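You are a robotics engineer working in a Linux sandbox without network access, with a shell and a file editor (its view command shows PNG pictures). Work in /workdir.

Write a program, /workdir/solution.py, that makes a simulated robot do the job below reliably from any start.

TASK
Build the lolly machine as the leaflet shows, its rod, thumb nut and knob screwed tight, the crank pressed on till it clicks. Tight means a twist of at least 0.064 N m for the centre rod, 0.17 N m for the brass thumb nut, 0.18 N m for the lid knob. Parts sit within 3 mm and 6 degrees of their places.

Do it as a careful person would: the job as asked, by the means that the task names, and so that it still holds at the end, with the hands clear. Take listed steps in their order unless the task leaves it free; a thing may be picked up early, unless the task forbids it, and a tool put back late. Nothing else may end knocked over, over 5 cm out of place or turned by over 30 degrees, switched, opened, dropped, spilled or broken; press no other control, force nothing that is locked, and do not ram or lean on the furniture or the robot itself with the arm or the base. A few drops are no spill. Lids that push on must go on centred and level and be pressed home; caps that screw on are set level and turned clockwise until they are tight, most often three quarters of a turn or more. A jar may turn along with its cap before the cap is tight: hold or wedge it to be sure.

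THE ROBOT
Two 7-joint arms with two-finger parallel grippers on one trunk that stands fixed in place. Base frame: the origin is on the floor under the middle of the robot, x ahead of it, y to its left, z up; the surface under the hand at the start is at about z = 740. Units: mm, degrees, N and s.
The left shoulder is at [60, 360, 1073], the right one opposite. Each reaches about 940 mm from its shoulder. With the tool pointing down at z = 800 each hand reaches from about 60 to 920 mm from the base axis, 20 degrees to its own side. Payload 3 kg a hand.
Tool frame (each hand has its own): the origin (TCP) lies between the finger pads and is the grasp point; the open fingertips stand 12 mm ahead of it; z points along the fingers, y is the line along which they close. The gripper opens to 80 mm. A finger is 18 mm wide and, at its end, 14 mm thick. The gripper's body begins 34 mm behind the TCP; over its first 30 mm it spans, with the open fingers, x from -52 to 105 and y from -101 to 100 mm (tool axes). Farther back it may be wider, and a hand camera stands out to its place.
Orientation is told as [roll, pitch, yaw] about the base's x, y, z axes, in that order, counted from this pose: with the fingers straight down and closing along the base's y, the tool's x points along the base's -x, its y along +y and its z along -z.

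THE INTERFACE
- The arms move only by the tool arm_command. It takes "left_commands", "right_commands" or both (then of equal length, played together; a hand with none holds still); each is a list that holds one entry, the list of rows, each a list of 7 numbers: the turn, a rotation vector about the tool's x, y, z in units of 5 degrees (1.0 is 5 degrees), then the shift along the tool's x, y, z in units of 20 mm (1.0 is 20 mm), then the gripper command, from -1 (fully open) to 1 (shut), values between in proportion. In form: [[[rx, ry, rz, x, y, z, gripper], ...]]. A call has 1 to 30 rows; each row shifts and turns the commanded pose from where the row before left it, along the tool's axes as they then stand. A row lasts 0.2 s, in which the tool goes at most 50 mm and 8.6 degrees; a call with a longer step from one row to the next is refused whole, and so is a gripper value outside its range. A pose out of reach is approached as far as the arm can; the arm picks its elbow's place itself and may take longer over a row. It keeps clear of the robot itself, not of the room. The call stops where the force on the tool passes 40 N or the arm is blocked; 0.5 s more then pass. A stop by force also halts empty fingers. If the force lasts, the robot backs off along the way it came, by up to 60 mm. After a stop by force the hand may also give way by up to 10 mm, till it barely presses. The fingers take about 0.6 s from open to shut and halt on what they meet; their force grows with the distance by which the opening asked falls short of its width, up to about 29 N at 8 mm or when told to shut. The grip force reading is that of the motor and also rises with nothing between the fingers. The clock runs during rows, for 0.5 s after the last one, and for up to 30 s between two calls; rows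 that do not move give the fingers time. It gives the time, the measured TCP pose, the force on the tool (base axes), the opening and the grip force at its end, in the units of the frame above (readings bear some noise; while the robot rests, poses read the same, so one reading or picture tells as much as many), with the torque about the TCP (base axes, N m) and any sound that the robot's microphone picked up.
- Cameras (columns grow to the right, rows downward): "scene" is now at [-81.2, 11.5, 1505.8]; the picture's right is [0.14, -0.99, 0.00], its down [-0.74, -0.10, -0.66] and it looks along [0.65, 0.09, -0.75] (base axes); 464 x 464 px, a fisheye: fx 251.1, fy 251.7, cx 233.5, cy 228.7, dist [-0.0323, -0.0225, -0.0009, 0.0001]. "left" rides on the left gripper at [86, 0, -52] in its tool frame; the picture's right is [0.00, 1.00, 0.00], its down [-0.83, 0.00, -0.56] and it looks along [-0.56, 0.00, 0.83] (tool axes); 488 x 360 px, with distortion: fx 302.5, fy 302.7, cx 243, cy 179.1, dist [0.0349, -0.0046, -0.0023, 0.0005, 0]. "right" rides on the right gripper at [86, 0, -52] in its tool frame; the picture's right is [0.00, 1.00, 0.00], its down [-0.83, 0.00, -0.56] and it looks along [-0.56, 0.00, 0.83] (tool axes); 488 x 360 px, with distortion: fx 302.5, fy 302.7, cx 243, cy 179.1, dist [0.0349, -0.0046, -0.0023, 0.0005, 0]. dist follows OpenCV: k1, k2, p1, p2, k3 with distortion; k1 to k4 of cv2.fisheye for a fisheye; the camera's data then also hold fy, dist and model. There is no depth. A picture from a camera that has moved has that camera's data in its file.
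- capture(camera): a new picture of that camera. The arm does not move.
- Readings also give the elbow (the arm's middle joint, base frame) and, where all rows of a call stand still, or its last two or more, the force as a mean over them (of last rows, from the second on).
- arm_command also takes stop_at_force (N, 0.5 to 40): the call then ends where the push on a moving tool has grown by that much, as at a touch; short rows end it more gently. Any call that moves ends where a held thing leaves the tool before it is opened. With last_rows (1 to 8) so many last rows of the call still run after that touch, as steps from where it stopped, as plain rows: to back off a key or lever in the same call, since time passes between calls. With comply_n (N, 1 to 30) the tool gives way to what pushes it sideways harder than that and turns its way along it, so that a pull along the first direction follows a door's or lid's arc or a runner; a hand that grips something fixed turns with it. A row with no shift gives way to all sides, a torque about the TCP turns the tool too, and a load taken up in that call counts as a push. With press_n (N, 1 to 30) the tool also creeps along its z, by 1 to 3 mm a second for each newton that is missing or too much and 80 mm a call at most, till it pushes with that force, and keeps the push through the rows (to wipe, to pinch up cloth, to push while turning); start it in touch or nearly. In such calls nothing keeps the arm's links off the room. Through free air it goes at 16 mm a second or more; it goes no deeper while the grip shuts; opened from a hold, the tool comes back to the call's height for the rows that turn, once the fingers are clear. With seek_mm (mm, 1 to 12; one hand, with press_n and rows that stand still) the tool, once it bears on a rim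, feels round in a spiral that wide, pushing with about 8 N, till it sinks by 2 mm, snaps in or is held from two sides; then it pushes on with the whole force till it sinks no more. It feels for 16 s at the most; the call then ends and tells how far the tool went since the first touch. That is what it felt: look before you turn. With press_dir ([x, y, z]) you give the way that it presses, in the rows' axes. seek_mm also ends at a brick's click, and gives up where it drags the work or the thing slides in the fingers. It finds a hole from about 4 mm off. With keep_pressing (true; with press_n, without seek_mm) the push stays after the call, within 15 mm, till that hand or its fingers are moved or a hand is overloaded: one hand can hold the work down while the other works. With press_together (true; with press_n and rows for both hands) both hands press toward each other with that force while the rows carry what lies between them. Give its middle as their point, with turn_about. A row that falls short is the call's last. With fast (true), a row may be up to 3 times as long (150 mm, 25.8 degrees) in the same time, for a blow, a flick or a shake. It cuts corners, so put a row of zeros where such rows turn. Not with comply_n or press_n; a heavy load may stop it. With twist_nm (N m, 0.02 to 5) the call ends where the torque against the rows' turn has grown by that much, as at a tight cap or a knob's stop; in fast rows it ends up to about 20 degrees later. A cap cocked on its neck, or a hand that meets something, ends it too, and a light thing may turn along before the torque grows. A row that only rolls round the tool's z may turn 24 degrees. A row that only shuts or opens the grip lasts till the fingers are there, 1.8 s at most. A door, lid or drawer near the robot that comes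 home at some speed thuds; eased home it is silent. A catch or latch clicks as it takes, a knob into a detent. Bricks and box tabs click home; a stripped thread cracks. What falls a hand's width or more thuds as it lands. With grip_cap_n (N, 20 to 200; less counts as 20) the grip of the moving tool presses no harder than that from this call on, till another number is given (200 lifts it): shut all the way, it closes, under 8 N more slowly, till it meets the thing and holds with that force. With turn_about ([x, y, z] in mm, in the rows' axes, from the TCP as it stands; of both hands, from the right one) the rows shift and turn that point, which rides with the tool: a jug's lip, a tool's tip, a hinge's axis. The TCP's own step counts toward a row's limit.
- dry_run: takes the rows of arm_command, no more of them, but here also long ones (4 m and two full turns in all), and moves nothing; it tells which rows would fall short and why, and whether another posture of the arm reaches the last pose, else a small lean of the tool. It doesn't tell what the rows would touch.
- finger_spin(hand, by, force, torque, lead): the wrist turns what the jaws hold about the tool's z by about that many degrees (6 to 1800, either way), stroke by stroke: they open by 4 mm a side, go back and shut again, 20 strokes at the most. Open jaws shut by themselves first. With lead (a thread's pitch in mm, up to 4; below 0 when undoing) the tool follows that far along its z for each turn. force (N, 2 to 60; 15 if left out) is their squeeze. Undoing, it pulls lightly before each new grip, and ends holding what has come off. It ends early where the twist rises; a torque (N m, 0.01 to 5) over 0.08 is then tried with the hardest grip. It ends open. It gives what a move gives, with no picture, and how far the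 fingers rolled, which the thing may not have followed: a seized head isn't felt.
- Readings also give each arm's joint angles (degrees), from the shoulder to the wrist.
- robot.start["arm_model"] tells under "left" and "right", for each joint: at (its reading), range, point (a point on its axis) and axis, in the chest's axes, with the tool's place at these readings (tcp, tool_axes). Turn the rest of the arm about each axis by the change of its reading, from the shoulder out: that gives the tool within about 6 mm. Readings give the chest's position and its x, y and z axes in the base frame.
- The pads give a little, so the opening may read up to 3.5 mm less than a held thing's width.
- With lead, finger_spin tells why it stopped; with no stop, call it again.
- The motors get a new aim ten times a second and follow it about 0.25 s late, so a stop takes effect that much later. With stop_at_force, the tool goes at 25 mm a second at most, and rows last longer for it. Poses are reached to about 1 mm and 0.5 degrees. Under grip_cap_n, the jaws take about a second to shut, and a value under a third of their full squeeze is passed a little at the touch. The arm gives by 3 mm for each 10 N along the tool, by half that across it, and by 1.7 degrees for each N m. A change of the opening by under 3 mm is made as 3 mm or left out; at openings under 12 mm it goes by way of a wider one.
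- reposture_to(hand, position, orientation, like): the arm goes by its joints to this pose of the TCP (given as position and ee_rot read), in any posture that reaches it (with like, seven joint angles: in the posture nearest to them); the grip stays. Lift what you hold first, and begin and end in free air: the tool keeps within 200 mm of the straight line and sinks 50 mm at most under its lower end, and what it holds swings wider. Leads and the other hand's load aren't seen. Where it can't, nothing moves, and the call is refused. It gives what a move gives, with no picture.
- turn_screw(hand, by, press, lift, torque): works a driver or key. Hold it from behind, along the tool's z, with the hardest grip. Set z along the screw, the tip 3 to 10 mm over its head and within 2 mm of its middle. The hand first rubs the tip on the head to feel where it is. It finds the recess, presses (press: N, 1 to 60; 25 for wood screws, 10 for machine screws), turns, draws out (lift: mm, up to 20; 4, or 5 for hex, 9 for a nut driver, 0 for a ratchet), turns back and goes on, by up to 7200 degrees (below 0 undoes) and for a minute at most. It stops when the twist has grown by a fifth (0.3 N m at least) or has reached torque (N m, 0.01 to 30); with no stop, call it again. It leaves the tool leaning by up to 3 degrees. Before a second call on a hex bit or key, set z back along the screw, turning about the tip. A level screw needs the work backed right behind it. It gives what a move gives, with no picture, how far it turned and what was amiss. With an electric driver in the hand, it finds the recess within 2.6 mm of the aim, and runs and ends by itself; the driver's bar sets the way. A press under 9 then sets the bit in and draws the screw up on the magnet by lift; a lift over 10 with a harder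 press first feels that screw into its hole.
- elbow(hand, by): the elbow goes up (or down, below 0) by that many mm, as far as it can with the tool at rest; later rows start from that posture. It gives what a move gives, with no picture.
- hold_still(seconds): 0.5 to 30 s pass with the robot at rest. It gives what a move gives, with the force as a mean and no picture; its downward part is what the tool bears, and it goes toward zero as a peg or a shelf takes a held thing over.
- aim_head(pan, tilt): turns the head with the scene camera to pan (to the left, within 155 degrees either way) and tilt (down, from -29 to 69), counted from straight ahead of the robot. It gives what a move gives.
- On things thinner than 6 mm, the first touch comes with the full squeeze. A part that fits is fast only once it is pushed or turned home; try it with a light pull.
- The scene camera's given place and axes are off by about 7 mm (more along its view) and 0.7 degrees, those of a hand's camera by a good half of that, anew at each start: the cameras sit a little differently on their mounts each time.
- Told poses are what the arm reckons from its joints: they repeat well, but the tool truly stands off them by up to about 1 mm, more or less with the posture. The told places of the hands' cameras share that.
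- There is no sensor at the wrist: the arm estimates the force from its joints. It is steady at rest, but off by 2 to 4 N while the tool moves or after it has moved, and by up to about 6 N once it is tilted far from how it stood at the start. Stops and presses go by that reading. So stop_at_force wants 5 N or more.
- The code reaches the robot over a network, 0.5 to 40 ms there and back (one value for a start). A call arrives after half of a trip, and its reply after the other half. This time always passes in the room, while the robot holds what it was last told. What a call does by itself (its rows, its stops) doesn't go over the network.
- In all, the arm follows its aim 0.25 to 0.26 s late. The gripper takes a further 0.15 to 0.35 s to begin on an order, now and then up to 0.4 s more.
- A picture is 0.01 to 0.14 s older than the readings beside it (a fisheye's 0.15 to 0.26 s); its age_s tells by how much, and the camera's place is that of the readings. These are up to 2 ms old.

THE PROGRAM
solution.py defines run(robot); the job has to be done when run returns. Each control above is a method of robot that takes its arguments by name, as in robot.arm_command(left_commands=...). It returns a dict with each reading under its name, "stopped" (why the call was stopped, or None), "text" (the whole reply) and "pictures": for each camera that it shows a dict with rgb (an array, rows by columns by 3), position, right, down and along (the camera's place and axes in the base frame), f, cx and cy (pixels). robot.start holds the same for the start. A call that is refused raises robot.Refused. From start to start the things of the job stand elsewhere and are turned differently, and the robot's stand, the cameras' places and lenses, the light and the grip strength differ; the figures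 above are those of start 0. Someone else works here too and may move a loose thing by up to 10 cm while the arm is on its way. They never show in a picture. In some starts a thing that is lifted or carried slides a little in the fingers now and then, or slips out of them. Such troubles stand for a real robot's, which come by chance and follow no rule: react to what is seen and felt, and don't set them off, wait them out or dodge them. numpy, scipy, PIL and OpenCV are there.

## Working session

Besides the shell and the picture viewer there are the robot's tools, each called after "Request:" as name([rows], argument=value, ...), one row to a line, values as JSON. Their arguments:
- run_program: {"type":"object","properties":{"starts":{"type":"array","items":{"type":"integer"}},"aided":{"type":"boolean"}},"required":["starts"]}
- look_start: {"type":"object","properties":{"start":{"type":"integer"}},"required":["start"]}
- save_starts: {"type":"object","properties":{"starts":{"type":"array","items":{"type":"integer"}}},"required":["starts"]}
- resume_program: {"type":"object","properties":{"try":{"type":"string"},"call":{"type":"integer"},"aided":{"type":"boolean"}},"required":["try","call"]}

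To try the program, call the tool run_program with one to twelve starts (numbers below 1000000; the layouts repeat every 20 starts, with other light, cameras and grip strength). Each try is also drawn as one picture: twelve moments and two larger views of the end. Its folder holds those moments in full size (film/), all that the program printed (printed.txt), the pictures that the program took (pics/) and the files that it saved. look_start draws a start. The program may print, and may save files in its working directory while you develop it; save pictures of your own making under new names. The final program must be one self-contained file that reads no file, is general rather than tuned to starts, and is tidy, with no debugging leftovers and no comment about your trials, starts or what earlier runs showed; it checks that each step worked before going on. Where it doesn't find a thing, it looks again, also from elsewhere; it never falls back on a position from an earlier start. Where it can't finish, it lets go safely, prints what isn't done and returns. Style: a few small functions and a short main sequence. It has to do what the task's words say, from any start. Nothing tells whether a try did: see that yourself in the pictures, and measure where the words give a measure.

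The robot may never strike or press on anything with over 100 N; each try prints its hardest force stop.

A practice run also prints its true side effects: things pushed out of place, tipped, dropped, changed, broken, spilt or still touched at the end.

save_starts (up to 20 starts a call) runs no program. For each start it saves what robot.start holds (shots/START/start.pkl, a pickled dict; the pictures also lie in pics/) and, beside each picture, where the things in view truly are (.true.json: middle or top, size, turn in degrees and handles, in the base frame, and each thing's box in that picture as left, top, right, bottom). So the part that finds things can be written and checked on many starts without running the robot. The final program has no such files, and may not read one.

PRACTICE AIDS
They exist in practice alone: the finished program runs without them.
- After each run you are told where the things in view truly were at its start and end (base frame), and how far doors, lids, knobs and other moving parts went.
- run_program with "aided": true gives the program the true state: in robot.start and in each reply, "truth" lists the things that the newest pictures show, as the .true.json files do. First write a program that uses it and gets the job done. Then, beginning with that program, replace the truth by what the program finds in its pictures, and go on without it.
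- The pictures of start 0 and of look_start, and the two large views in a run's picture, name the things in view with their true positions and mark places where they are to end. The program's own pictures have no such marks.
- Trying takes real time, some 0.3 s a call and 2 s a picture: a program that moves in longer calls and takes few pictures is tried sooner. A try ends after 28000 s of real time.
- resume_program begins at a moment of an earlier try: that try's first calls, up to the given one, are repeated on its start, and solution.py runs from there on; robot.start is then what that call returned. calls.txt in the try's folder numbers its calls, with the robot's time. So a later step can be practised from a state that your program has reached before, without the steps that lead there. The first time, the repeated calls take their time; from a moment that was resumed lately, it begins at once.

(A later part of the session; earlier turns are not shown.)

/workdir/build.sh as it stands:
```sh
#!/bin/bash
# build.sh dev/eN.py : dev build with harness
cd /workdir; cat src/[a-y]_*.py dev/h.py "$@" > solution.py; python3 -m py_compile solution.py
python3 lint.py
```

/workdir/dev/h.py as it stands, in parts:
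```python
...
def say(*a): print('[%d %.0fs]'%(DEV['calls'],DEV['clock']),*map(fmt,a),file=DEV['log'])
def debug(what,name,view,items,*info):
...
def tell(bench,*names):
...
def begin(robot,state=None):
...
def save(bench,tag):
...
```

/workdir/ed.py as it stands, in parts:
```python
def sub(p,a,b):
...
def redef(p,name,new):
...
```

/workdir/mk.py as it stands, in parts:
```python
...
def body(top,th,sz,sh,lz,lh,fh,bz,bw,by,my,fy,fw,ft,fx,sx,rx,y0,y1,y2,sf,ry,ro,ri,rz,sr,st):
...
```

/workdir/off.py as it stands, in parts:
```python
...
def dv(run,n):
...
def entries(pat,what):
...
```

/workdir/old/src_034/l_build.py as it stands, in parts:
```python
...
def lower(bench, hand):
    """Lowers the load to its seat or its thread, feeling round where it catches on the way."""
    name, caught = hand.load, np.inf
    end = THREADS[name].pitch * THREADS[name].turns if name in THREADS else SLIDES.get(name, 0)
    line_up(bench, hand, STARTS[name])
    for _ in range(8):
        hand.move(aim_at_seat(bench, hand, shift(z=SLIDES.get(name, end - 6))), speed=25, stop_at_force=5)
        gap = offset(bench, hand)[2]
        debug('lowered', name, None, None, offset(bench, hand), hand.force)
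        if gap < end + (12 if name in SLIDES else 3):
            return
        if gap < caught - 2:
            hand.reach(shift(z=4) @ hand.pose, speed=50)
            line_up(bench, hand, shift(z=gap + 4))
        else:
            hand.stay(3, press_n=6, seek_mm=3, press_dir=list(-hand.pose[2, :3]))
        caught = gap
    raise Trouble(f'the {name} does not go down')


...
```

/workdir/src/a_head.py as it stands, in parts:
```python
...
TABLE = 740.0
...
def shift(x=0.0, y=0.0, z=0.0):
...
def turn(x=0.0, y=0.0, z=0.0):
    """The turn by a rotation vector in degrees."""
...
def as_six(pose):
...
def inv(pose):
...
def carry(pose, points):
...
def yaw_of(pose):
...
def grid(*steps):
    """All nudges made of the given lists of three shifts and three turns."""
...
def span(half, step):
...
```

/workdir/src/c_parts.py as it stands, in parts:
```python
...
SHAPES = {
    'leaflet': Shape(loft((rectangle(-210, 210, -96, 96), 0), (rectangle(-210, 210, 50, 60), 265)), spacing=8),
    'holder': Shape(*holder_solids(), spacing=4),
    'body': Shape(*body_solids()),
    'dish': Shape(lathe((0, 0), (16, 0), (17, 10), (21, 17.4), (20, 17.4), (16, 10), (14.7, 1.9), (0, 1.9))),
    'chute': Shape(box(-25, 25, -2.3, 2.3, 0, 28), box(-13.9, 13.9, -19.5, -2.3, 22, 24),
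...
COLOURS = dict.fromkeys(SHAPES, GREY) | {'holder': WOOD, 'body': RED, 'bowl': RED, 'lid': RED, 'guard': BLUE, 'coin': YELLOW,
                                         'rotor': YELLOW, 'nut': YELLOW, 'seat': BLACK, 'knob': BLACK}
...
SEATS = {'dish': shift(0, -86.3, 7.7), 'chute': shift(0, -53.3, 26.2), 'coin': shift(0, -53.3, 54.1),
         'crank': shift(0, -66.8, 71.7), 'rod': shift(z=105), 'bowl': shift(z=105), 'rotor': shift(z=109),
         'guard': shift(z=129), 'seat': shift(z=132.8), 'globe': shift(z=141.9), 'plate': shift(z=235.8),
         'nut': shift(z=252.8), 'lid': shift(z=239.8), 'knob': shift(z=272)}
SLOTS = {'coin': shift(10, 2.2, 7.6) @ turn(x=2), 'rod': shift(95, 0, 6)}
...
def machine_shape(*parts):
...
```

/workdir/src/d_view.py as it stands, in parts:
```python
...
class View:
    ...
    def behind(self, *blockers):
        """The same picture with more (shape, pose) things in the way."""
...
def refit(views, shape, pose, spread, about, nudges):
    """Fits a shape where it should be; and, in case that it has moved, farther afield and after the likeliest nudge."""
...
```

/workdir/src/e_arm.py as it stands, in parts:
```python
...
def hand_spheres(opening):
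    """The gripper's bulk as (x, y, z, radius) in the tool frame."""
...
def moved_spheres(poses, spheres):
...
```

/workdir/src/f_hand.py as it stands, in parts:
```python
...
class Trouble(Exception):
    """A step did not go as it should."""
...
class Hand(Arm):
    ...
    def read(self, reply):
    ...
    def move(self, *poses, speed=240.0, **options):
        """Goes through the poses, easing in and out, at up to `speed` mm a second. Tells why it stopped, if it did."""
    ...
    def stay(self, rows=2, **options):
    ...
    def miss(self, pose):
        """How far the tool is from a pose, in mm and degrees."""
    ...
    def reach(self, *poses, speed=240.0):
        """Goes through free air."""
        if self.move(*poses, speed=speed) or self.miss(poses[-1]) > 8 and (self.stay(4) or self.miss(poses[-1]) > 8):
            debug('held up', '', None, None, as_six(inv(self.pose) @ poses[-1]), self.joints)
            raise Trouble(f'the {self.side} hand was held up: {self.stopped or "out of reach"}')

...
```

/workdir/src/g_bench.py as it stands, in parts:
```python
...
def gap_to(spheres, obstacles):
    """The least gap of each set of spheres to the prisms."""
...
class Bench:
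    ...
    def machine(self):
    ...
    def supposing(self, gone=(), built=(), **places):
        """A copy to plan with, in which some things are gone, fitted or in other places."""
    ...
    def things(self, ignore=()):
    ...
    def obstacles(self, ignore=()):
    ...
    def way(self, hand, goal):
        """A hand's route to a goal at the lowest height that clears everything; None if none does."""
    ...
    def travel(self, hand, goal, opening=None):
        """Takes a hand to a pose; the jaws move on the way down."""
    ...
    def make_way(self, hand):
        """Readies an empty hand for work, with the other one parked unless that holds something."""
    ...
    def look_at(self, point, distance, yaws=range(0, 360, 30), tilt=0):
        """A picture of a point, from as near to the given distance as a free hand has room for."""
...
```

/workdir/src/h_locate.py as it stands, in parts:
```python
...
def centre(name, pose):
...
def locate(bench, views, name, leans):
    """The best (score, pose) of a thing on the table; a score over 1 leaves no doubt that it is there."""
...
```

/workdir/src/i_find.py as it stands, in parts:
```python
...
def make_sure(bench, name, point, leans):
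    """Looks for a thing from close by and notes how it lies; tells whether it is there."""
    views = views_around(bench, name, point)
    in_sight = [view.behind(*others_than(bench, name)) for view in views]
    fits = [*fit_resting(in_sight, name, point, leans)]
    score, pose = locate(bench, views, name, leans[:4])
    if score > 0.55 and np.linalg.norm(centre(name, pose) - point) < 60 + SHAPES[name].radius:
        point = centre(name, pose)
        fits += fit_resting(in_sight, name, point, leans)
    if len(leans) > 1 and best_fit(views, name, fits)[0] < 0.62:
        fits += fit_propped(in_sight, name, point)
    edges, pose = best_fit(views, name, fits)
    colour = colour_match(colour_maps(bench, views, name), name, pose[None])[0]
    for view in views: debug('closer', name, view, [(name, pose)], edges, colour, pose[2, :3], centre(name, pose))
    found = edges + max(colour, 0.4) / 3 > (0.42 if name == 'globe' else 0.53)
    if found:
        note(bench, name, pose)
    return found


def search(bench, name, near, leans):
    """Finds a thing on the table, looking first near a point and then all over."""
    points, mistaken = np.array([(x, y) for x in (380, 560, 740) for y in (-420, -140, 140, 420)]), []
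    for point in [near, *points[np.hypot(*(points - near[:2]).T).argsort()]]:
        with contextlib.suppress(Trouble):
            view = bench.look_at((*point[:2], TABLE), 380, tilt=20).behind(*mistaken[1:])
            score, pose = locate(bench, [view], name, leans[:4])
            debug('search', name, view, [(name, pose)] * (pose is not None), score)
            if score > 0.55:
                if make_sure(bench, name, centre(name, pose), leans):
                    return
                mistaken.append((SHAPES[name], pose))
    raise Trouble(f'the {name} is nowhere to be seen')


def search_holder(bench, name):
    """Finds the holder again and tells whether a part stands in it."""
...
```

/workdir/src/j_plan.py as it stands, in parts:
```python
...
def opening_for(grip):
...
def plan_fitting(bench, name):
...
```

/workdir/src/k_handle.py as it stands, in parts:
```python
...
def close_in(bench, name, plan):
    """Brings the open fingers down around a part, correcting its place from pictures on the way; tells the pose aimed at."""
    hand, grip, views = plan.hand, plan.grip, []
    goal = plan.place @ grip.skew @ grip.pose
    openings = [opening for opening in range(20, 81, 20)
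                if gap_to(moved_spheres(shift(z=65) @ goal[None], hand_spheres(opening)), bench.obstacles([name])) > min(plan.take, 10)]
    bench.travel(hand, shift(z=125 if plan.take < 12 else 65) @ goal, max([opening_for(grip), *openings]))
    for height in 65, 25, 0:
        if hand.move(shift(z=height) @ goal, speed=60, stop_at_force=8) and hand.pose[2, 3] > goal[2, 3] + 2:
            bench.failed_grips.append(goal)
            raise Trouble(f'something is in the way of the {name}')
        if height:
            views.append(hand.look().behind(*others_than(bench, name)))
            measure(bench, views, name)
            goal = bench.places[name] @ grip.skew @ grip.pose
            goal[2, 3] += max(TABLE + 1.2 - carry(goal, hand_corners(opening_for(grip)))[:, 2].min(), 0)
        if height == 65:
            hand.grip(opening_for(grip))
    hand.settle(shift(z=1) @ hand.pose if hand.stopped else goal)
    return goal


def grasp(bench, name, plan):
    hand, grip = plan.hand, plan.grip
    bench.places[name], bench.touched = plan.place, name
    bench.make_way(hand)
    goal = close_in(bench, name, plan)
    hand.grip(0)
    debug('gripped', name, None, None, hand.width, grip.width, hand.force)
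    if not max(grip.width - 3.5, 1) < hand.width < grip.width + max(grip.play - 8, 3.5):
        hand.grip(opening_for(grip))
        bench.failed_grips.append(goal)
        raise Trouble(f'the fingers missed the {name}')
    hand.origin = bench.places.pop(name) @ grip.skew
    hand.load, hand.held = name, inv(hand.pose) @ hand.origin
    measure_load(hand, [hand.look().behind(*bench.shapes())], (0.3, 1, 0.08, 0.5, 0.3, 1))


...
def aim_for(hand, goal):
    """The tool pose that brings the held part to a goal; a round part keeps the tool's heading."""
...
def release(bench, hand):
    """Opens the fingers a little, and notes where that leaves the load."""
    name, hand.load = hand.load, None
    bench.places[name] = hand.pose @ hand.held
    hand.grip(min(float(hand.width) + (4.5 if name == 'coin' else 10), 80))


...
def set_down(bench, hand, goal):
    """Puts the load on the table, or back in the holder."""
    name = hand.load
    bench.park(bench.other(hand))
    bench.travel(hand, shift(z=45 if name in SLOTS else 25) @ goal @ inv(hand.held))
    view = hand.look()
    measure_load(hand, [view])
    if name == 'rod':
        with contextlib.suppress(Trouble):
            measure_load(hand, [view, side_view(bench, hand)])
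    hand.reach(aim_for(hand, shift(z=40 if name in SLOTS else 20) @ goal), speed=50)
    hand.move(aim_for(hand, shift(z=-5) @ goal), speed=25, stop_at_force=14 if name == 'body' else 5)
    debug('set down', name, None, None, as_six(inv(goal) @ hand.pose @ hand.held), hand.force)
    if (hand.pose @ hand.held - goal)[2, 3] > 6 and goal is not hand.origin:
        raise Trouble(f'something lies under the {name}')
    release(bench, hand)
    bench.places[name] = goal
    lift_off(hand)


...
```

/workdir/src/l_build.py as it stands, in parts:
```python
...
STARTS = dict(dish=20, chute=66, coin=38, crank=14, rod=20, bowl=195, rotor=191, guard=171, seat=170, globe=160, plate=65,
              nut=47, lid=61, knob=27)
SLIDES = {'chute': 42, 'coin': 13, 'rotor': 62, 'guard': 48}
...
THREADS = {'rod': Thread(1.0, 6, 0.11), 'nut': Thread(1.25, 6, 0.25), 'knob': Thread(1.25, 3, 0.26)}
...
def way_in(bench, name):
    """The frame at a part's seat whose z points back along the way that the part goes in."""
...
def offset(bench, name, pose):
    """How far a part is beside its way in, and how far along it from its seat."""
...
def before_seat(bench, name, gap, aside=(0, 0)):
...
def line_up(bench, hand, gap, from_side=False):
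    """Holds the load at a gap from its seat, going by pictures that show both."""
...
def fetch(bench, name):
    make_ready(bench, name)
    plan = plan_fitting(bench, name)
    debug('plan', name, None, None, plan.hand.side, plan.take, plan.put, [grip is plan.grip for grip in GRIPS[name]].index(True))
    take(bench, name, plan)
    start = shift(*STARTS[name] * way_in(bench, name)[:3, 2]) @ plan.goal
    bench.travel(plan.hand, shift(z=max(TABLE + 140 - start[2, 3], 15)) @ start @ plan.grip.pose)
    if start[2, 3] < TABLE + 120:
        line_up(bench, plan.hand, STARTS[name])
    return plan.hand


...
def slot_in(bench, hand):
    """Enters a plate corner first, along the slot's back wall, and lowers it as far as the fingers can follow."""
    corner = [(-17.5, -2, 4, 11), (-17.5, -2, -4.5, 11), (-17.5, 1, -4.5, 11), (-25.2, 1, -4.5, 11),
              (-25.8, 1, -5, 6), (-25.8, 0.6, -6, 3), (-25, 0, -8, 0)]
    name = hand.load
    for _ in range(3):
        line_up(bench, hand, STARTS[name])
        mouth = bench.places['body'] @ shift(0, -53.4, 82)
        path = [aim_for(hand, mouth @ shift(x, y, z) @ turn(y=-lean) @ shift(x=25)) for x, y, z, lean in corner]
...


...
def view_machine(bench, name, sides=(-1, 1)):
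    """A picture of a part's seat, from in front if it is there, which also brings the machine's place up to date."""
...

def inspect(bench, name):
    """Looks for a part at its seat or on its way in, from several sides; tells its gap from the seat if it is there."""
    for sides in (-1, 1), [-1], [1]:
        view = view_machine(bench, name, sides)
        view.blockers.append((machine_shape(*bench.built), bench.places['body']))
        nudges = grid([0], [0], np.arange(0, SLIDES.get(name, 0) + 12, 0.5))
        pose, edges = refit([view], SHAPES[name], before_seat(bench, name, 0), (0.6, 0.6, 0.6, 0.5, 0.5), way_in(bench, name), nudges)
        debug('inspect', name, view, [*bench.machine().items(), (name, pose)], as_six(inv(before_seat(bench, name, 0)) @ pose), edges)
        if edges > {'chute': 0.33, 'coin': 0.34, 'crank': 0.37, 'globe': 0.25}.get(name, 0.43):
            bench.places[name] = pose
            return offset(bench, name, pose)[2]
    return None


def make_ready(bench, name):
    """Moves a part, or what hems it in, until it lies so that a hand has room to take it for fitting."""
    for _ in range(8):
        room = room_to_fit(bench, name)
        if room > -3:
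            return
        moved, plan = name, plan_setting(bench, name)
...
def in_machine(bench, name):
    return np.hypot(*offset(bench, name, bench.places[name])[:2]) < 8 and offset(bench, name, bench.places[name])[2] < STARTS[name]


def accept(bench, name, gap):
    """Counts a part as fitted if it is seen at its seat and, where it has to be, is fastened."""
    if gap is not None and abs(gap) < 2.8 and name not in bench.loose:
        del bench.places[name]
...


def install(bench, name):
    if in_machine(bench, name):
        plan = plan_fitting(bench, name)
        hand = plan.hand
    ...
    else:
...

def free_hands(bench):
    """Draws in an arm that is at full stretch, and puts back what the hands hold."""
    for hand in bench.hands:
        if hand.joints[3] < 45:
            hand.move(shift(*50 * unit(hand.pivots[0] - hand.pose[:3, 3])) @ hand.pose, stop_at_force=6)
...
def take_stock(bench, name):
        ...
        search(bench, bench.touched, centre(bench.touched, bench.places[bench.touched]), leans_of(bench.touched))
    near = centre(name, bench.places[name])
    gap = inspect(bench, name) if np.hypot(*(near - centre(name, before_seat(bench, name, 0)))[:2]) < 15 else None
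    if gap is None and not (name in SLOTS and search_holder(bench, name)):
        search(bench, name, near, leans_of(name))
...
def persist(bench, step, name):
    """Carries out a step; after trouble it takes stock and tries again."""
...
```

```bash
cd /workdir && ls -t tmp/*.py | head -5; for f in $(ls -t tmp/*.py | head -2); do echo "== $f"; cat $f; done; ./ev 047 'gripped (body|coin|seat|bowl)' 100 | awk '{print $2,$3,$4,$5,$6}' | sort | uniq -c | sort -rn | head -30
```

```text
tmp/v9.py
tmp/v8.py
tmp/v7.py
tmp/e.py
tmp/v6.py
== tmp/v9.py
import pickle,numpy as np
np.set_printoptions(suppress=True,precision=1,linewidth=200)
R=sum([pickle.load(open('tmp/ins%d.pkl'%k,'rb')) for k in (0,1)],[])
for n in dict.fromkeys(r[1] for r in R):
    X=[r for r in R if r[1]==n and not(n=='seat' and '189' in r[0])]
    print(n,len(X),'seated min',*sorted(r[3] for r in X)[:3],'ratio max',*sorted(round(r[4]/r[3],2) for r in X)[-3:])
for r in R:
    if r[1]=='seat' and '189' in r[0]: print(r[2],r[3],round(r[4],2),r[5])
== tmp/v8.py
exec(open('off.py').read())
K=int(os.environ['K']); out=[]
tilts=grid(span(6,2),span(6,2),(2,5,8),span(15,5),span(15,5))
for i,(run,what,name,n,l) in enumerate([*entries('04[37]','inspect')]):
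    if i%2!=K: continue
    d=dv(run,n); items=dict(d['items'][:-1]); body=items['body']; built=[k for k in items if k!='body']
    v=d['view'].behind((machine_shape(*built),body)); seat=body@SEATS[name]; way=seat@turn(x=90*(name=='crank'))
    p,e=refit([v],SHAPES[name],seat,(2,2,2,3,3),way,tilts)
    out.append((run,name,n,float(l.split()[-1]),e,as_six(inv(seat)@p)))
pickle.dump(out,open('tmp/ins%d.pkl'%K,'wb'))
     10 DONE    
      4 > arm_command right hand out
      3 not ready crank -99 [
      3 gripped coin 4.6 5 [
      2 TROUBLE the seat is not
      2 TROUBLE the right hand was
      2 TROUBLE the crank is not
      2 TROUBLE the body is not
      2 > arm_command left hand out
      1 not ready seat -99 [0.
      1 not ready seat -99 [
      1 not ready nut -58 [0.
      1 not ready lid -99 [0.
      1 not ready dish -99 [0.
      1 not ready crank -30.27 [0.
      1 not ready coin -99 [
      1 not ready chute -7.42 [0.
      1 gripped seat 2.3 3 [
      1 gripped seat 2.2 3 [0.6
      1 gripped seat 2.2 3 [-2.3
      1 gripped seat 2.2 3 [
      1 gripped seat 2.1 3 [-0.2
      1 gripped seat 2 3 [-1.6
      1 gripped seat 2 3 [-0.5
      1 gripped seat 1.7 3 [-0.3
      1 gripped seat 1.7 3 [-0.2
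      1 gripped seat 1.7 3 [
      1 gripped seat 1.5 3 [0.4
      1 gripped coin 49.8 50 [-2.3
      1 gripped coin 4.8 5 [-0.8
```

```bash
cd /workdir && grep -h "gripped body" runs/047*/log.txt | awk '{print $5}' | sort | uniq -c; cat > tmp/w1.py <<'E'
exec(open('off.py').read())
K=int(os.environ['K']); out={}
tilts=grid(span(6,2),span(6,2),(2,5,8),span(15,5),span(15,5)); N=list(SEATS)
for i,(run,what,name,n,l) in enumerate([*entries('047','inspect')]):
    if int(run[-1])%2!=K or name=='knob': continue
    d=dv(run,n); items=dict(d['items']); body=items['body']; built=[k for k in items if k!='body']
    name=N[N.index(name)+1]
    v=d['view'].behind((machine_shape(*built),body)); seat=body@SEATS[name]; way=seat@turn(x=90*(name=='crank'))
    p,e=refit([v],SHAPES[name],seat,(2,2,2,3,3),way,tilts)
    p0,e0=refit([v],SHAPES[name],seat,(.6,.6,.6,.5,.5),way,grid([0], [0], np.arange(0, SLIDES.get(name, 0) + 12, 0.5)))
    out.setdefault(name,[]).append((round(float(e0),2),round(float(e),2)))
for k,v in out.items(): print(k,'absent seated',sorted(x[0] for x in v)[-3:],'free',sorted(x[1] for x in v)[-3:])
E
(K=0 OMP_NUM_THREADS=1 python3 - < tmp/w1.py > tmp/o0 &  K=1 OMP_NUM_THREADS=1 python3 - < tmp/w1.py > tmp/o1; wait); cat tmp/o0 tmp/o1
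```

```text
      1 5.1
      3 5.2
      4 5.3
      2 5.4
      1 5.5
chute absent seated [0.18, 0.19, 0.21] free [0.13, 0.17, 0.17]
coin absent seated [0.22, 0.23, 0.26] free [0.27, 0.33, 0.36]
crank absent seated [0.22, 0.25, 0.26] free [0.33, 0.35, 0.37]
rod absent seated [0.04, 0.05, 0.05] free [0.21, 0.25, 0.32]
bowl absent seated [0.1, 0.15, 0.18] free [0.18, 0.19, 0.24]
rotor absent seated [0.14, 0.17, 0.2] free [0.18, 0.23, 0.24]
guard absent seated [0.27, 0.29, 0.36] free [0.39, 0.39, 0.46]
seat absent seated [0.28, 0.29, 0.31] free [0.32, 0.35, 0.39]
globe absent seated [0.11, 0.11, 0.21] free [0.14, 0.19, 0.21]
plate absent seated [0.3, 0.34, 0.41] free [0.35, 0.38, 0.41]
nut absent seated [0.3, 0.34, 0.42] free [0.39, 0.43, 0.45]
lid absent seated [0.16, 0.16, 0.18] free [0.19, 0.19, 0.26]
knob absent seated [0.09, 0.22, 0.3] free [0.26, 0.29, 0.31]
chute absent seated [0.19, 0.19, 0.23] free [0.24, 0.24, 0.25]
coin absent seated [0.21, 0.25, 0.28] free [0.31, 0.31, 0.34]
crank absent seated [0.23, 0.25, 0.29] free [0.29, 0.31, 0.36]
rod absent seated [0.06, 0.06, 0.12] free [0.19, 0.21, 0.31]
bowl absent seated [0.13, 0.14, 0.18] free [0.21, 0.23, 0.29]
rotor absent seated [0.21, 0.24, 0.27] free [0.13, 0.14, 0.16]
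guard absent seated [0.32, 0.33, 0.34] free [0.38, 0.44, 0.47]
seat absent seated [0.26, 0.27, 0.28] free [0.31, 0.32, 0.37]
globe absent seated [0.11, 0.12, 0.12] free [0.17, 0.18, 0.19]
plate absent seated [0.31, 0.32, 0.4] free [0.33, 0.33, 0.39]
nut absent seated [0.33, 0.34, 0.35] free [0.36, 0.42, 0.43]
lid absent seated [0.19, 0.2, 0.21] free [0.23, 0.29, 0.33]
knob absent seated [0.15, 0.19, 0.2] free [0.21, 0.27, 0.37]
```

```bash
cd /workdir && cp -r src old/src_047 && cat > tmp/e.py <<'E'
exec(open('ed.py').read())
sub('k',"(4.5 if name == 'coin' else 10)","(4.5 if name in ('coin', 'seat') and hand.width < 6 else 10)")
redef('l','inspect','''
def inspect(bench, name):
    """Looks for a part at its seat, on its way in or cocked; tells how far it is from its seat, if it is there."""
    views, shape, least = [], SHAPES[name], {'chute': 0.33, 'coin': 0.34, 'crank': 0.37, 'seat': 0.5, 'globe': 0.25}.get(name, 0.43)
    for sides in (-1, 1), [-1], [1]:
        views.append(view_machine(bench, name, sides).behind((machine_shape(*bench.built), bench.places['body'])))
        seat, nudges = before_seat(bench, name, 0), grid([0], [0], np.arange(0, SLIDES.get(name, 0) + 12, 0.5))
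        pose, edges = refit(views[-1:], shape, seat, (0.6, 0.6, 0.6, 0.5, 0.5), way_in(bench, name), nudges)
        debug('inspect', name, views[-1], [*bench.machine().items(), (name, pose)], as_six(inv(seat) @ pose), edges)
        if edges > least:
            bench.places[name] = pose
            return abs(offset(bench, name, pose)[2])
    nudges = grid(span(6, 2), span(6, 2), (2, 5, 8), span(15, 5), span(15, 5))
    pose, edges = refit(views, shape, seat, (2, 2, 2, 3, 3), way_in(bench, name), nudges)
    for view in views: debug('cocked', name, view, [(name, pose)], as_six(inv(seat) @ pose), edges)
    if edges > min(least + 0.1, 0.52):
        bench.places[name] = pose
        return np.linalg.norm(carry(pose, shape.hull) - carry(seat, shape.hull), axis=1).max()
    return None
''')
sub('l',"abs(gap) < 2.8","gap < 2.8")
sub('l',"bench.places[name])[:2]) < 8 and","bench.places[name])[:2]) < 12 and")
sub('l',"""    for _ in range(3):
        line_up(bench, hand, STARTS[name])
""","""    for attempt in range(4):
        line_up(bench, hand, STARTS[name], attempt > 0)
""")
sub('f',"(self.stay(4) or self.miss(poses[-1]) > 8)","(self.stay(4) or self.miss(poses[-1]) > 12)")
E
python3 tmp/e.py; ls runs | grep 047; ls runs/047*189; ./ev 047_start189 'SAVED' 130 | tail -22;  ./ev 047_start193 'SAVED' 130 | tail -22
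```

```text
047_start180
047_start181
047_start183
047_start184
047_start185
047_start186
047_start187
047_start188
047_start189
047_start191
047_start193
047_start194
body.pkl
bowl.pkl
calls.txt
chute.pkl
coin.pkl
crank.pkl
dbg
dish.pkl
film
film.png
guard.pkl
log.txt
pics
printed.txt
rod.pkl
rotor.pkl
solution.py
survey.pkl
trouble.pkl
194 SAVED coin
250 SAVED crank
308 SAVED rod
351 SAVED bowl
386 SAVED rotor
405 TROUBLE the guard slipped out of the fingers [625.34 215.37 784.84]
406 NOW guard [609, 284, 749] 150 0
468 SAVED guard
513 > arm_command stopped in row 1 (right hand): the force on the tool passed its limit at 76 N (the readings are from after the s
526 TROUBLE the seat is not fast in its place
527 NOW seat [583, -89, 885] 103 11
659 TROUBLE the seat is nowhere to be seen
893 not ready seat -99 [ 0.07 0.97 -0.22] seat left 5.6 58.22 [0.01 0.21 0.98]
901 TROUBLE the seat is not where it was
922 > arm_command right hand out of reach, approached as far as the arm can: row 18 (row 18: the arm would meet the other arm; sho
923 > arm_command right hand out of reach, approached as far as the arm can: row 1 (row 1: the arm would meet the other arm; short
925 > arm_command right hand out of reach, approached as far as the arm can: row 1 (row 1: the arm would meet the other arm; short
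926 not ready seat -99 [0. 1. 0.] seat right 4.44 36.3 [0. 0.42 0.91]
927 > arm_command right hand out of reach, approached as far as the arm can: row 1 (row 1: the arm would meet the other arm; short
928 TROUBLE the right hand was held up: out of reach
1183 FAILED the seat could not be fitted
1184 SAVED trouble
== 047_start193
87 SAVED survey
96 TROUBLE the body is not where it was
97 NOW body [537, 69, 798] -3 0
152 SAVED body
196 SAVED dish
246 SAVED chute
323 TROUBLE the coin does not enter its slot
324 NOW coin [550, 151, 853] 163 89
433 TROUBLE the coin is nowhere to be seen
434 NOW coin [401, 236, 780] -82 93
1056 FAILED the coin could not be fitted
1057 SAVED trouble
```

```bash
cd /workdir && cat > tmp/e.py <<'E'
exec(open('ed.py').read())
sub('l',"""        plan = plan_fitting(bench, name)
        hand = plan.hand
        grasp(bench, name, plan._replace(place=shift(*(bench.places[name] - plan.goal)[:3, 3]) @ plan.goal))
    else:
        hand = fetch(bench, name)
""","""XX""")
sub('l',"""def install(bench, name):
    if in_machine(bench, name):
XX""",'''def take_again(bench, name):
    """Takes hold of a part that has got part of the way in; unless it is screwed or pressed on, it is lifted."""
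    plan, place = plan_fitting(bench, name), bench.places[name]
    plan = plan._replace(place=place @ turn(z=yaw_of(inv(place) @ plan.goal)))
    (grasp if name in ('crank', *THREADS) else take)(bench, name, plan)
    return plan.hand


def install(bench, name):
    hand = (take_again if in_machine(bench, name) else fetch)(bench, name)
''')
sub('k',"""    if name == 'rod':
        with contextlib""","""    if name in SLOTS:
        with contextlib""")
sub('k',"on the way; tells the pose aimed at.","on the way.")
sub('k',"""            bench.failed_grips.append(goal)
            raise Trouble(f'something""","""            raise Trouble(f'something""")
sub('k',"""if hand.stopped else goal)
    return goal
""","""if hand.stopped else goal)
""")
sub('k',"""def grasp(bench, name, plan):
    hand, grip = plan.hand, plan.grip
    bench.places[name], bench.touched = plan.place, name
    bench.make_way(hand)
    goal = close_in(bench, name, plan)
""",'''def grasp(bench, name, plan):
    """Shuts the fingers on a part; the grip counts as failed until they are found to hold it."""
    hand, grip = plan.hand, plan.grip
    bench.places[name], bench.touched = plan.place, name
    bench.failed_grips.append(plan.place @ grip.skew @ grip.pose)
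    bench.make_way(hand)
    close_in(bench, name, plan)
''')
sub('k',"""        bench.failed_grips.append(goal)
        raise Trouble(f'the fingers missed the {name}')
""","""        raise Trouble(f'the fingers missed the {name}')
    bench.failed_grips.pop()
""")
redef('i','search','''
def search(bench, name, near, leans):
    """Finds a thing, looking first near a point, then all over the table, and then also on the other things."""
    points, mistaken = np.array([(x, y) for x in (380, 560, 740) for y in (-420, -140, 140, 420)]), []
    unlike = [other for other in bench.places if COLOURS[other] != COLOURS[name] and other != 'leaflet']
    for gone, point in itertools.product(((), unlike), [near, *points[np.hypot(*(points - near[:2]).T).argsort()]]):
        with contextlib.suppress(Trouble):
            view = bench.look_at((*point[:2], TABLE), 380, tilt=20).behind(*mistaken[1:])
            score, pose = locate(bench.supposing(gone), [view], name, leans[:4])
            debug('search', name, view, [(name, pose)] * (pose is not None), score)
            if score > 0.55:
                if make_sure(bench, name, centre(name, pose), leans):
                    return
                mistaken.append((SHAPES[name], pose))
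    raise Trouble(f'the {name} is nowhere to be seen')
''')
E
python3 tmp/e.py; ./build.sh dev/m1.py; grep -H "passed its limit" runs/03[5-9]*/log.txt runs/04*/log.txt | sed -e 's/runs.//' -e 's/.log.txt//' -e 's/ *> arm_command stopped//' -e 's/the force on the tool passed its limit//' | cut -c1-90 | head -40; sed -n '/^\[51[0-9] /p' runs/047*189/log.txt | cut -c1-200; sed -n '505,530p' runs/047*189/calls.txt | cut -c1-100
```

```text
038_start111:[349 619s] in row 10 (left hand):  at 40 N (the readings are from after the s
038_start111:[349 619s] TROUBLE the left hand was held up: stopped in row 10 (left hand): 
039_start124:[322 456s] in row 1 (left hand):  at 83 N (the readings are from after the st
042_start131:[538 851s] in row 7 (left hand):  at 40 N (the readings are from after the st
042_start131:[538 851s] TROUBLE the left hand was held up: stopped in row 7 (left hand):  
042_start134:[188 238s] in row 5 (right hand):  at 40 N (the readings are from after the s
042_start134:[235 278s] in row 4 (right hand):  at 40 N (the readings are from after the s
046_start160:[285 441s] in row 5 (right hand):  at 48 N (the readings are from after the s
046_start160:[285 441s] TROUBLE the right hand was held up: stopped in row 5 (right hand):
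047_start189:[513 806s] in row 1 (right hand):  at 76 N (the readings are from after the s
[512 805s]    > arm_command stopped in row 8 (right hand): TOUCH
[512 805s] fed seat  [-0.48  0.17  1.53] [ 3.1 -3.1  0.8] 0
[513 806s]    > arm_command stopped in row 1 (right hand): the force on the tool passed its limit at 76 N (the readings are from after the stop); the commanded pose is now the measured one
[518 814s] machine  d084 [0.2  0.02 0.48] 0.64
[518 814s] inspect seat d085 [-0.3  -1.55  0.47  0.12  0.02 -0.  ] 0.38
505 799.2 s arm_command
506 799.2 s capture
507 800.2 s arm_command
508 800.9 s arm_command
509 801.6 s arm_command
510 802.3 s arm_command
511 803.0 s arm_command
512 805.2 s arm_command
513 806.5 s arm_command
514 807.7 s arm_command
515 811.2 s arm_command
516 813.1 s arm_command
517 813.8 s arm_command
518 813.8 s capture
519 815.1 s arm_command
520 815.9 s arm_command
521 816.6 s arm_command
522 816.6 s capture
523 819.7 s arm_command
524 820.4 s arm_command
525 821.1 s arm_command
526 821.2 s capture
527 821.5 s capture
528 826.3 s arm_command
529 827.8 s arm_command
530 828.6 s arm_command
```

```bash
cd /workdir && ./lr 039_start124 305 330 170 20; ./lr 046_start160 270 290 170 12; cat dev/m3.py
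```

```text
[306 429s] closer guard d045 0.78 0.77 [0. 0. 1.] [ 475.32 -400.1   748.3 ]
[306 429s] RESULT ok guard
[306 429s] TRUTH guard [212.06 -43.54   9.  ] yaw -53.5 tilt 0 [ 0. 17.] @ 306
[306 429s] plan seat  left 45.94 44.24 0
[312 446s] measure seat d048 [-1.69 -0.96  0.05  0.    0.   -0.  ] 0.69 0.69
[316 450s] measure seat d049 [-0.06  0.07  0.07  0.    0.   -0.  ] 0.66 0.57
[322 456s]    > arm_command stopped in row 1 (left hand): the force on the tool passed its limit at 83 N (the readings are from after the stop); the commanded pose is now
[322 456s] gripped seat  2.2 3 [-0.6 -0.4 -0.8]
[324 456s] load seat d050 [ 0.68 -0.28 -0.34  3.15 -1.14 -1.32] 0.47 0.72 2.0 SLID
[328 462s] DROP seat [ 551.35 -261.39  152.44]
[328 462s] TROUBLE the seat slipped out of the fingers  [ 565.95 -258.69  892.24]
[329 462s] NOW seat [439.0, -285.0, 748.0] -108.0 180 @ 329
[273 412s] load body d042 [ 0.31 -0.08 -0.99  0.6   2.3  -4.06] 0.29 0.6 5.2 SLID
[275 415s] set down body  [ 1.07  0.32  0.47  0.11 -0.19 -0.18] [ 1.5 -1.1 -0.5]
[281 424s] not ready coin  -99.0 [ 0. -1.  0.] coin right 6.42 43.42 [ 0. -1.  0.]
[285 441s]    > arm_command stopped in row 5 (right hand): the force on the tool passed its limit at 48 N (the readings are from after the stop); the commanded pose is no
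[285 441s] held up   [ 6.97  5.76 52.2  -1.07  1.    0.27] [ 27.   46.5  27.5  83.7 -16.6  54.8 -95.5]
[285 441s] TROUBLE the right hand was held up: stopped in row 5 (right hand): the force on the tool passed its limit at 48 N (the readings are from after the stop); the c
def run(robot):
    bench=begin(robot,STATE)
    persist(bench,place_body,'body'); tell(bench,'body')
    persist(bench,install,'dish'); tell(bench,'dish')
    robot.aim_head(pan=120,tilt=-20)
STATE='043_start#/survey.pkl'
```

```bash
cd /workdir && for d in runs/047*; do echo $d $(grep -c slipped $d/log.txt) $(grep -c TROUBLE $d/log.txt) $(grep -E "SAVED (body|guard)" $d/log.txt | cut -d' ' -f1); done
cat > dev/m3.py <<'E'
def run(robot):
    bench=begin(robot,STATE)
    real=feed_in; done=set(); rng=np.random.default_rng(int(time.time()))
    def bad(bench,hand):
        name=hand.load
        if name in done or name not in ('dish','seat','globe','lid'): return real(bench,hand)
        done.add(name); line_up(bench,hand,STARTS[name])
        hand.reach(aim_for(hand,before_seat(bench,name,16)),speed=30) if name!='lid' else 0
        aside=carry(turn(z=rng.uniform(0,360)),(rng.uniform(4,7),0,0))[:2]
        hand.reach(aim_for(hand,before_seat(bench,name,16 if name!='lid' else STARTS[name],aside)),speed=30)
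        hand.move(aim_for(hand,before_seat(bench,name,0,aside)),speed=10,stop_at_force=5); say('COCK',name,aside)
    globals()['feed_in']=bad
    try:
        for name in SEATS:
            if name not in bench.built: persist(bench,install,name); tell(bench,name)
            if name=='plate': break
        say('DONE')
    except Exception as t:
        import traceback
        say('FAILED',t if isinstance(t,(Trouble,Stuck)) else traceback.format_exc()); save(bench,'trouble')
    robot.aim_head(pan=120,tilt=-20)
STATE='047_start#/guard.pkl'
E
./build.sh dev/m3.py
```

```text
runs/047_start180 0 1 [76 [609
runs/047_start181 0 1 [98 [479
runs/047_start183 0 1 [78 [509
runs/047_start184 0 0 [92 [474
runs/047_start185 0 0 [94 [502
runs/047_start186 1 1 [94 [666
runs/047_start187 1 1 [96 [484
runs/047_start188 0 1 [131 [551
runs/047_start189 1 9 [50 [468
runs/047_start191 0 1 [76 [537
runs/047_start193 0 9 [152
runs/047_start194 1 5 [95 [593
```

```bash
cd /workdir && grep -h "SAVED guard" runs/047_start184/log.txt runs/047_start185/log.txt; grep -n hold_still runs/047_start184/calls.txt | sed -n 10,12p;  grep -n hold_still runs/047_start185/calls.txt | sed -n 10,12p; grep -h "SAVED chute" runs/047_start193/log.txt
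```

```text
[474 743s] SAVED guard
[502 766s] SAVED guard
474:474 742.6 s hold_still
514:514 801.0 s hold_still
554:554 849.8 s hold_still
502:502 765.5 s hold_still
538:538 810.7 s hold_still
591:591 874.1 s hold_still
[246 380s] SAVED chute
```

Request:
resume_program(try="047_start184", call=474, aided=true)

```text
start 184: the program ran to its end; ended at 3694 s after 1588 calls; force stops 0; side effects: none; picture: runs/048_start184/film.png
truly, at the start (base frame, mm): lolly machine body middle [701.0, -252.0, 798.0], turned -101.0 degrees; catch dish middle [706.0, -11.0, 749.0], turned 85.0 degrees; chute plate middle [578.0, 168.0, 752.0], turned -159.0 degrees; coin mechanism middle [461.0, 114.0, 771.0], turned -90.0 degrees; feed bowl middle [689.0, 105.0, 757.0], turned 52.0 degrees; portion rotor middle [695.0, -96.0, 750.0], turned -165.0 degrees; rotor guard middle [814.0, 123.0, 749.0], turned 86.0 degrees; globe seat middle [446.0, -280.0, 748.0], turned -50.0 degrees; clear globe middle [584.0, -509.0, 790.0], turned -80.0 degrees; globe top plate middle [498.0, -143.0, 749.0], turned 154.0 degrees; domed lid middle [818.0, -403.0, 756.0], turned -84.0 degrees; crank handle middle [575.0, -70.0, 748.0], turned 54.0 degrees; centre rod middle [469.0, 29.0, 838.0], turned -90.0 degrees; lid knob middle [591.0, -344.0, 751.0], turned 6.0 degrees; timber parts holder middle [469.0, 124.0, 757.0], turned -90.0 degrees
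truly, at the end (base frame, mm): lolly machine body middle [570.0, -230.0, 798.0], turned -124.0 degrees; catch dish middle [520.0, -197.0, 757.0], turned 178.0 degrees; clear globe middle [584.0, -509.0, 790.0], turned -80.0 degrees; globe top plate middle [490.0, -136.0, 749.0], turned 154.0 degrees; crank handle middle [527.0, -202.0, 811.0], turned -124.0 degrees; brass thumb nut middle [483.0, -509.0, 747.0], turned -171.0 degrees; lid knob middle [591.0, -344.0, 751.0], turned 6.0 degrees
```

```bash
cd /workdir && ./ev 048 'COCK|cocked|inspect|TRUTH|search.* 0\.[6-9]|closer' 170 | head -50
```

```text
== 048_start184
505 COCK seat [-3.13 -4.36]
514 inspect seat d007 [-1.19 -1.12 0.65 0.01 -0.01 -0. ] 0.27
518 inspect seat d009 [-0.85 -0.46 -0.4 0.13 -0.1 0. ] 0.29
522 inspect seat d011 [-1.72 0.33 0.28 -0.05 -0.23 0. ] 0.24
522 cocked seat d012 [-4.21 -4.82 3.08 -8.47 3.38 0. ] 0.71
522 cocked seat d013 [-4.21 -4.82 3.08 -8.47 3.38 0. ] 0.71
522 cocked seat d014 [-4.21 -4.82 3.08 -8.47 3.38 0. ] 0.71
522 TROUBLE the seat is not fast in its place
523 NOW seat [622, -239, 885] -57 9
531 inspect seat d017 [-1.42 0.21 0.22 -0.05 -0.21 0. ] 0.23
535 inspect seat d019 [-1.17 -0.02 -0.21 0.02 -0.15 0. ] 0.34
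539 inspect seat d021 [-1.33 0.46 0.33 -0.08 -0.18 0. ] 0.24
539 cocked seat d022 [-4.03 -4.6 2.74 -8.42 3.45 0. ] 0.77
539 cocked seat d023 [-4.03 -4.6 2.74 -8.42 3.45 0. ] 0.77
539 cocked seat d024 [-4.03 -4.6 2.74 -8.42 3.45 0. ] 0.77
546 TROUBLE something is in the way of the seat
547 NOW seat [589, -230, 884] -59 9
552 search body d026 0.84
568 closer body d027 0.47 0.66 [0. 0. 1.] [ 570.81 -230.45 798.25]
568 closer body d028 0.47 0.66 [0. 0. 1.] [ 570.81 -230.45 798.25]
568 closer body d029 0.47 0.66 [0. 0. 1.] [ 570.81 -230.45 798.25]
576 search seat d031 0.74
593 closer seat d032 0.23 -0.16 [0.33 0.4 0.86] [ 611.33 -216.89 761.7 ]
593 closer seat d033 0.23 -0.16 [0.33 0.4 0.86] [ 611.33 -216.89 761.7 ]
593 closer seat d034 0.23 -0.16 [0.33 0.4 0.86] [ 611.33 -216.89 761.7 ]
601 search seat d036 0.89
618 closer seat d037 0.09 -0.03 [0.02 0.68 0.73] [ 457.84 -194.88 793.63]
618 closer seat d038 0.09 -0.03 [0.02 0.68 0.73] [ 457.84 -194.88 793.63]
618 closer seat d039 0.09 -0.03 [0.02 0.68 0.73] [ 457.84 -194.88 793.63]
622 search seat d040 0.76
638 closer seat d041 0.17 -0.1 [-0.18 0.62 0.76] [ 346.22 -358.06 766.14]
638 closer seat d042 0.17 -0.1 [-0.18 0.62 0.76] [ 346.22 -358.06 766.14]
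638 closer seat d043 0.17 -0.1 [-0.18 0.62 0.76] [ 346.22 -358.06 766.14]
662 closer seat d046 0.16 -0.06 [0. 1. 0.] [ 376.13 -146.93 773.87]
662 closer seat d047 0.16 -0.06 [0. 1. 0.] [ 376.13 -146.93 773.87]
662 closer seat d048 0.16 -0.06 [0. 1. 0.] [ 376.13 -146.93 773.87]
681 closer seat d050 0.34 -0.33 [0. 1. 0.] [ 328.36 -434.43 773.87]
681 closer seat d051 0.34 -0.33 [0. 1. 0.] [ 328.36 -434.43 773.87]
699 search seat d055 0.95
711 closer seat d056 0.15 -0.04 [0. 1. 0.] [760.19 568.05 773.87]
711 closer seat d057 0.15 -0.04 [0. 1. 0.] [760.19 568.05 773.87]
711 closer seat d058 0.15 -0.04 [0. 1. 0.] [760.19 568.05 773.87]
715 search seat d059 0.95
719 closer seat d060 0.6 -0.48 [0. 1. 0.] [933.17 569.33 773.87]
725 not ready seat -99 [0. 1. 0.] seat
725 TROUBLE the seat lies so that no hand can take it
726 NOW seat [589, -240, 884] -61 9
744 closer seat d064 0.32 -0.06 [-0.07 0.3 -0.95] [920.19 667.29 767.73]
744 closer seat d065 0.32 -0.06 [-0.07 0.3 -0.95] [920.19 667.29 767.73]
```

```bash
cd /workdir && ./lr 048_start184 539 548 170 12; cat > tmp/e.py <<'E'
exec(open('ed.py').read())
sub('k',"""    openings = [opening for opening in range(20, 81, 20)
                if gap_to(moved_spheres(shift(z=65) @ goal[None], hand_spheres(opening)), bench.obstacles([name])) > min(plan.take, 10)]
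    bench.travel(hand, shift(z=125 if plan.take < 12 else 65) @ goal, max([opening_for(grip), *openings]))
""","""    gaps = [gap_to(moved_spheres(shift(z=65) @ goal[None], hand_spheres(wide)), bench.obstacles([name])) for wide in (20, 40, 60, 80)]
    widest = 20 * np.cumprod(np.array(gaps) > np.clip(plan.take, 0, 10)).sum()
    bench.travel(hand, shift(z=125 if plan.take < 12 else 65) @ goal, max(opening_for(grip), widest))
""")
sub('i',"found = edges + max(colour, 0.4) / 3 > (0.42 if name == 'globe' else 0.53)","found = edges + max(colour, 0.4) / 3 > (0.42 if name == 'globe' else 0.53) and (len(views) > 1 or colour > 0)")
sub('l',"""    free_hands(bench)
    try:""","""    free_hands(bench)
    near = centre(name, bench.places[name])
    near_seat = name in SEATS and np.hypot(*(near - centre(name, before_seat(bench, name, 0)))[:2]) < 15
    try:""")
sub('l',"""    near = centre(name, bench.places[name])
    gap = inspect(bench, name) if np.hypot(*(near - centre(name, before_seat(bench, name, 0)))[:2]) < 15 else None
""","""    gap = inspect(bench, name) if near_seat else None
""")
E
python3 tmp/e.py; ./build.sh dev/m3.py
```

```text
[539 824s] inspect seat d021 [-1.33  0.46  0.33 -0.08 -0.18  0.  ] 0.24
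[539 824s] cocked seat d022 [-4.03 -4.6   2.74 -8.42  3.45  0.  ] 0.77
[539 824s] cocked seat d023 [-4.03 -4.6   2.74 -8.42  3.45  0.  ] 0.77
[539 824s] cocked seat d024 [-4.03 -4.6   2.74 -8.42  3.45  0.  ] 0.77
[544 834s] measure seat d025 [ 0.47  0.77 -0.13 -0.01 -0.02 -0.15] 0.64 0.62
[546 837s]    > arm_command stopped in row 2 (right hand): TOUCH
[546 837s] TROUBLE something is in the way of the seat  [0. 0. 0.]
[547 837s] NOW seat [589.0, -230.0, 884.0] -59.0 9 @ 547
[548 839s]    > arm_command stopped in row 4 (right hand): the held thing left the tool; the commanded pose is now the measured one
[548 839s] held up   [ 29.78  65.41  -4.38 -16.1  -38.91  64.5 ] [ 24.5  19.5  -1.5  94.5 -25.   97.  -49.2]
```

Request:
resume_program(try="047_start184", call=474, aided=true)

```text
start 184: the program ran to its end; ended at 963 s after 173 calls; force stops 0; side effects: none; picture: runs/049_start184/film.png
truly, at the start (base frame, mm): lolly machine body middle [701.0, -252.0, 798.0], turned -101.0 degrees; catch dish middle [706.0, -11.0, 749.0], turned 85.0 degrees; chute plate middle [578.0, 168.0, 752.0], turned -159.0 degrees; coin mechanism middle [461.0, 114.0, 771.0], turned -90.0 degrees; feed bowl middle [689.0, 105.0, 757.0], turned 52.0 degrees; portion rotor middle [695.0, -96.0, 750.0], turned -165.0 degrees; rotor guard middle [814.0, 123.0, 749.0], turned 86.0 degrees; globe seat middle [446.0, -280.0, 748.0], turned -50.0 degrees; clear globe middle [584.0, -509.0, 790.0], turned -80.0 degrees; globe top plate middle [498.0, -143.0, 749.0], turned 154.0 degrees; domed lid middle [818.0, -403.0, 756.0], turned -84.0 degrees; crank handle middle [575.0, -70.0, 748.0], turned 54.0 degrees; centre rod middle [469.0, 29.0, 838.0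], turned -90.0 degrees; lid knob middle [591.0, -344.0, 751.0], turned 6.0 degrees; timber parts holder middle [469.0, 124.0, 757.0], turned -90.0 degrees
truly, at the end (base frame, mm): lolly machine body middle [602.0, -230.0, 798.0], turned -121.0 degrees; catch dish middle [551.0, -200.0, 757.0], turned -178.0 degrees; chute plate middle [572.0, -212.0, 780.0], turned -122.0 degrees; coin mechanism middle [571.0, -212.0, 817.0], turned -121.0 degrees; feed bowl middle [626.0, -244.0, 861.0], turned -115.0 degrees; portion rotor middle [625.0, -244.0, 859.0], turned 163.0 degrees; rotor guard middle [625.0, -245.0, 877.0], turned 55.0 degrees; globe seat middle [626.0, -245.0, 881.0], turned -56.0 degrees; clear globe middle [625.0, -245.0, 932.0], turned 86.0 degrees; globe top plate middle [625.0, -245.0, 984.0], turned 3.0 degrees; domed lid middle [818.0, -403.0, 756.0], turned -84.0 degrees; crank handle middle [558.0, -205.0, 811.0], turned -121.0 degrees; centre rod middle [625.0, -245.0, 937.0], turned -113.0 degrees; brass thumb nut middle [483.0, -509.0, 747.0], turned -171.0 degrees; lid knob middle [591.0, -344.0, 751.0], turned 6.0 degrees
```

```bash
cd /workdir && ./ev 049 'COCK|cocked|inspect|TRUTH|gripped' 170 | sed 's/ d[0-9][0-9][0-9]//' | uniq | head -50
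```

```text
== 049_start184
491 gripped seat 1.7 3 [-1.3 0. 2.1]
502 COCK seat [-4.22 -5.32]
511 inspect seat [-1.5 -0.84 0.79 0.02 -0.17 0. ] 0.26
515 inspect seat [-0.99 -0.72 -0.44 0.23 -0.14 0. ] 0.26
519 inspect seat [-0. 0.04 -0.01 0. -0.01 0. ] 0.16
519 cocked seat [-5.81 -6.18 3.79 -9.05 5.94 0. ] 0.69
519 TROUBLE the seat is not fast in its place
520 NOW seat [623, -237, 885] -56 11
528 inspect seat [ 0.16 -0.11 -0.08 0.04 0.01 -0. ] 0.18
532 inspect seat [-1.29 -0.11 -0.18 0.06 -0.15 -0. ] 0.27
536 inspect seat [ 0.12 0.07 -0.01 0. 0.01 -0. ] 0.16
536 cocked seat [-5.7 -5.92 3.8 -9.15 6.09 0. ] 0.72
551 gripped seat 1.7 3 [ 0.7 -0.2 0. ]
572 inspect seat [-0.21 0.6 -0.35 -0. -0.33 0. ] 0.77
572 TRUTH seat [ 0.93 -0.15 141. ] yaw 65.31 tilt 0 [133. 149.]
587 gripped globe 59.2 60 [ 0.1 -0.4 2.6]
601 COCK globe [2.87 4. ]
607 inspect globe [ 0.14 0.19 0.45 -0.06 0.08 0. ] 0.5
607 TRUTH globe [ 1.06 -0.27 192. ] yaw -151.7 tilt 0 [142. 242.]
622 gripped plate 19.7 22 [ 2.3 -0.1 0.2]
646 inspect plate [-0.05 0.45 0.18 -0.12 0.08 0. ] 0.62
646 TRUTH plate [ 0.29 -0.19 244. ] yaw 124.47 tilt 0 [236. 253.]
646 DONE
```

```bash
cd /workdir
./build.sh dev/m1.py
```

```text
(no output)
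```

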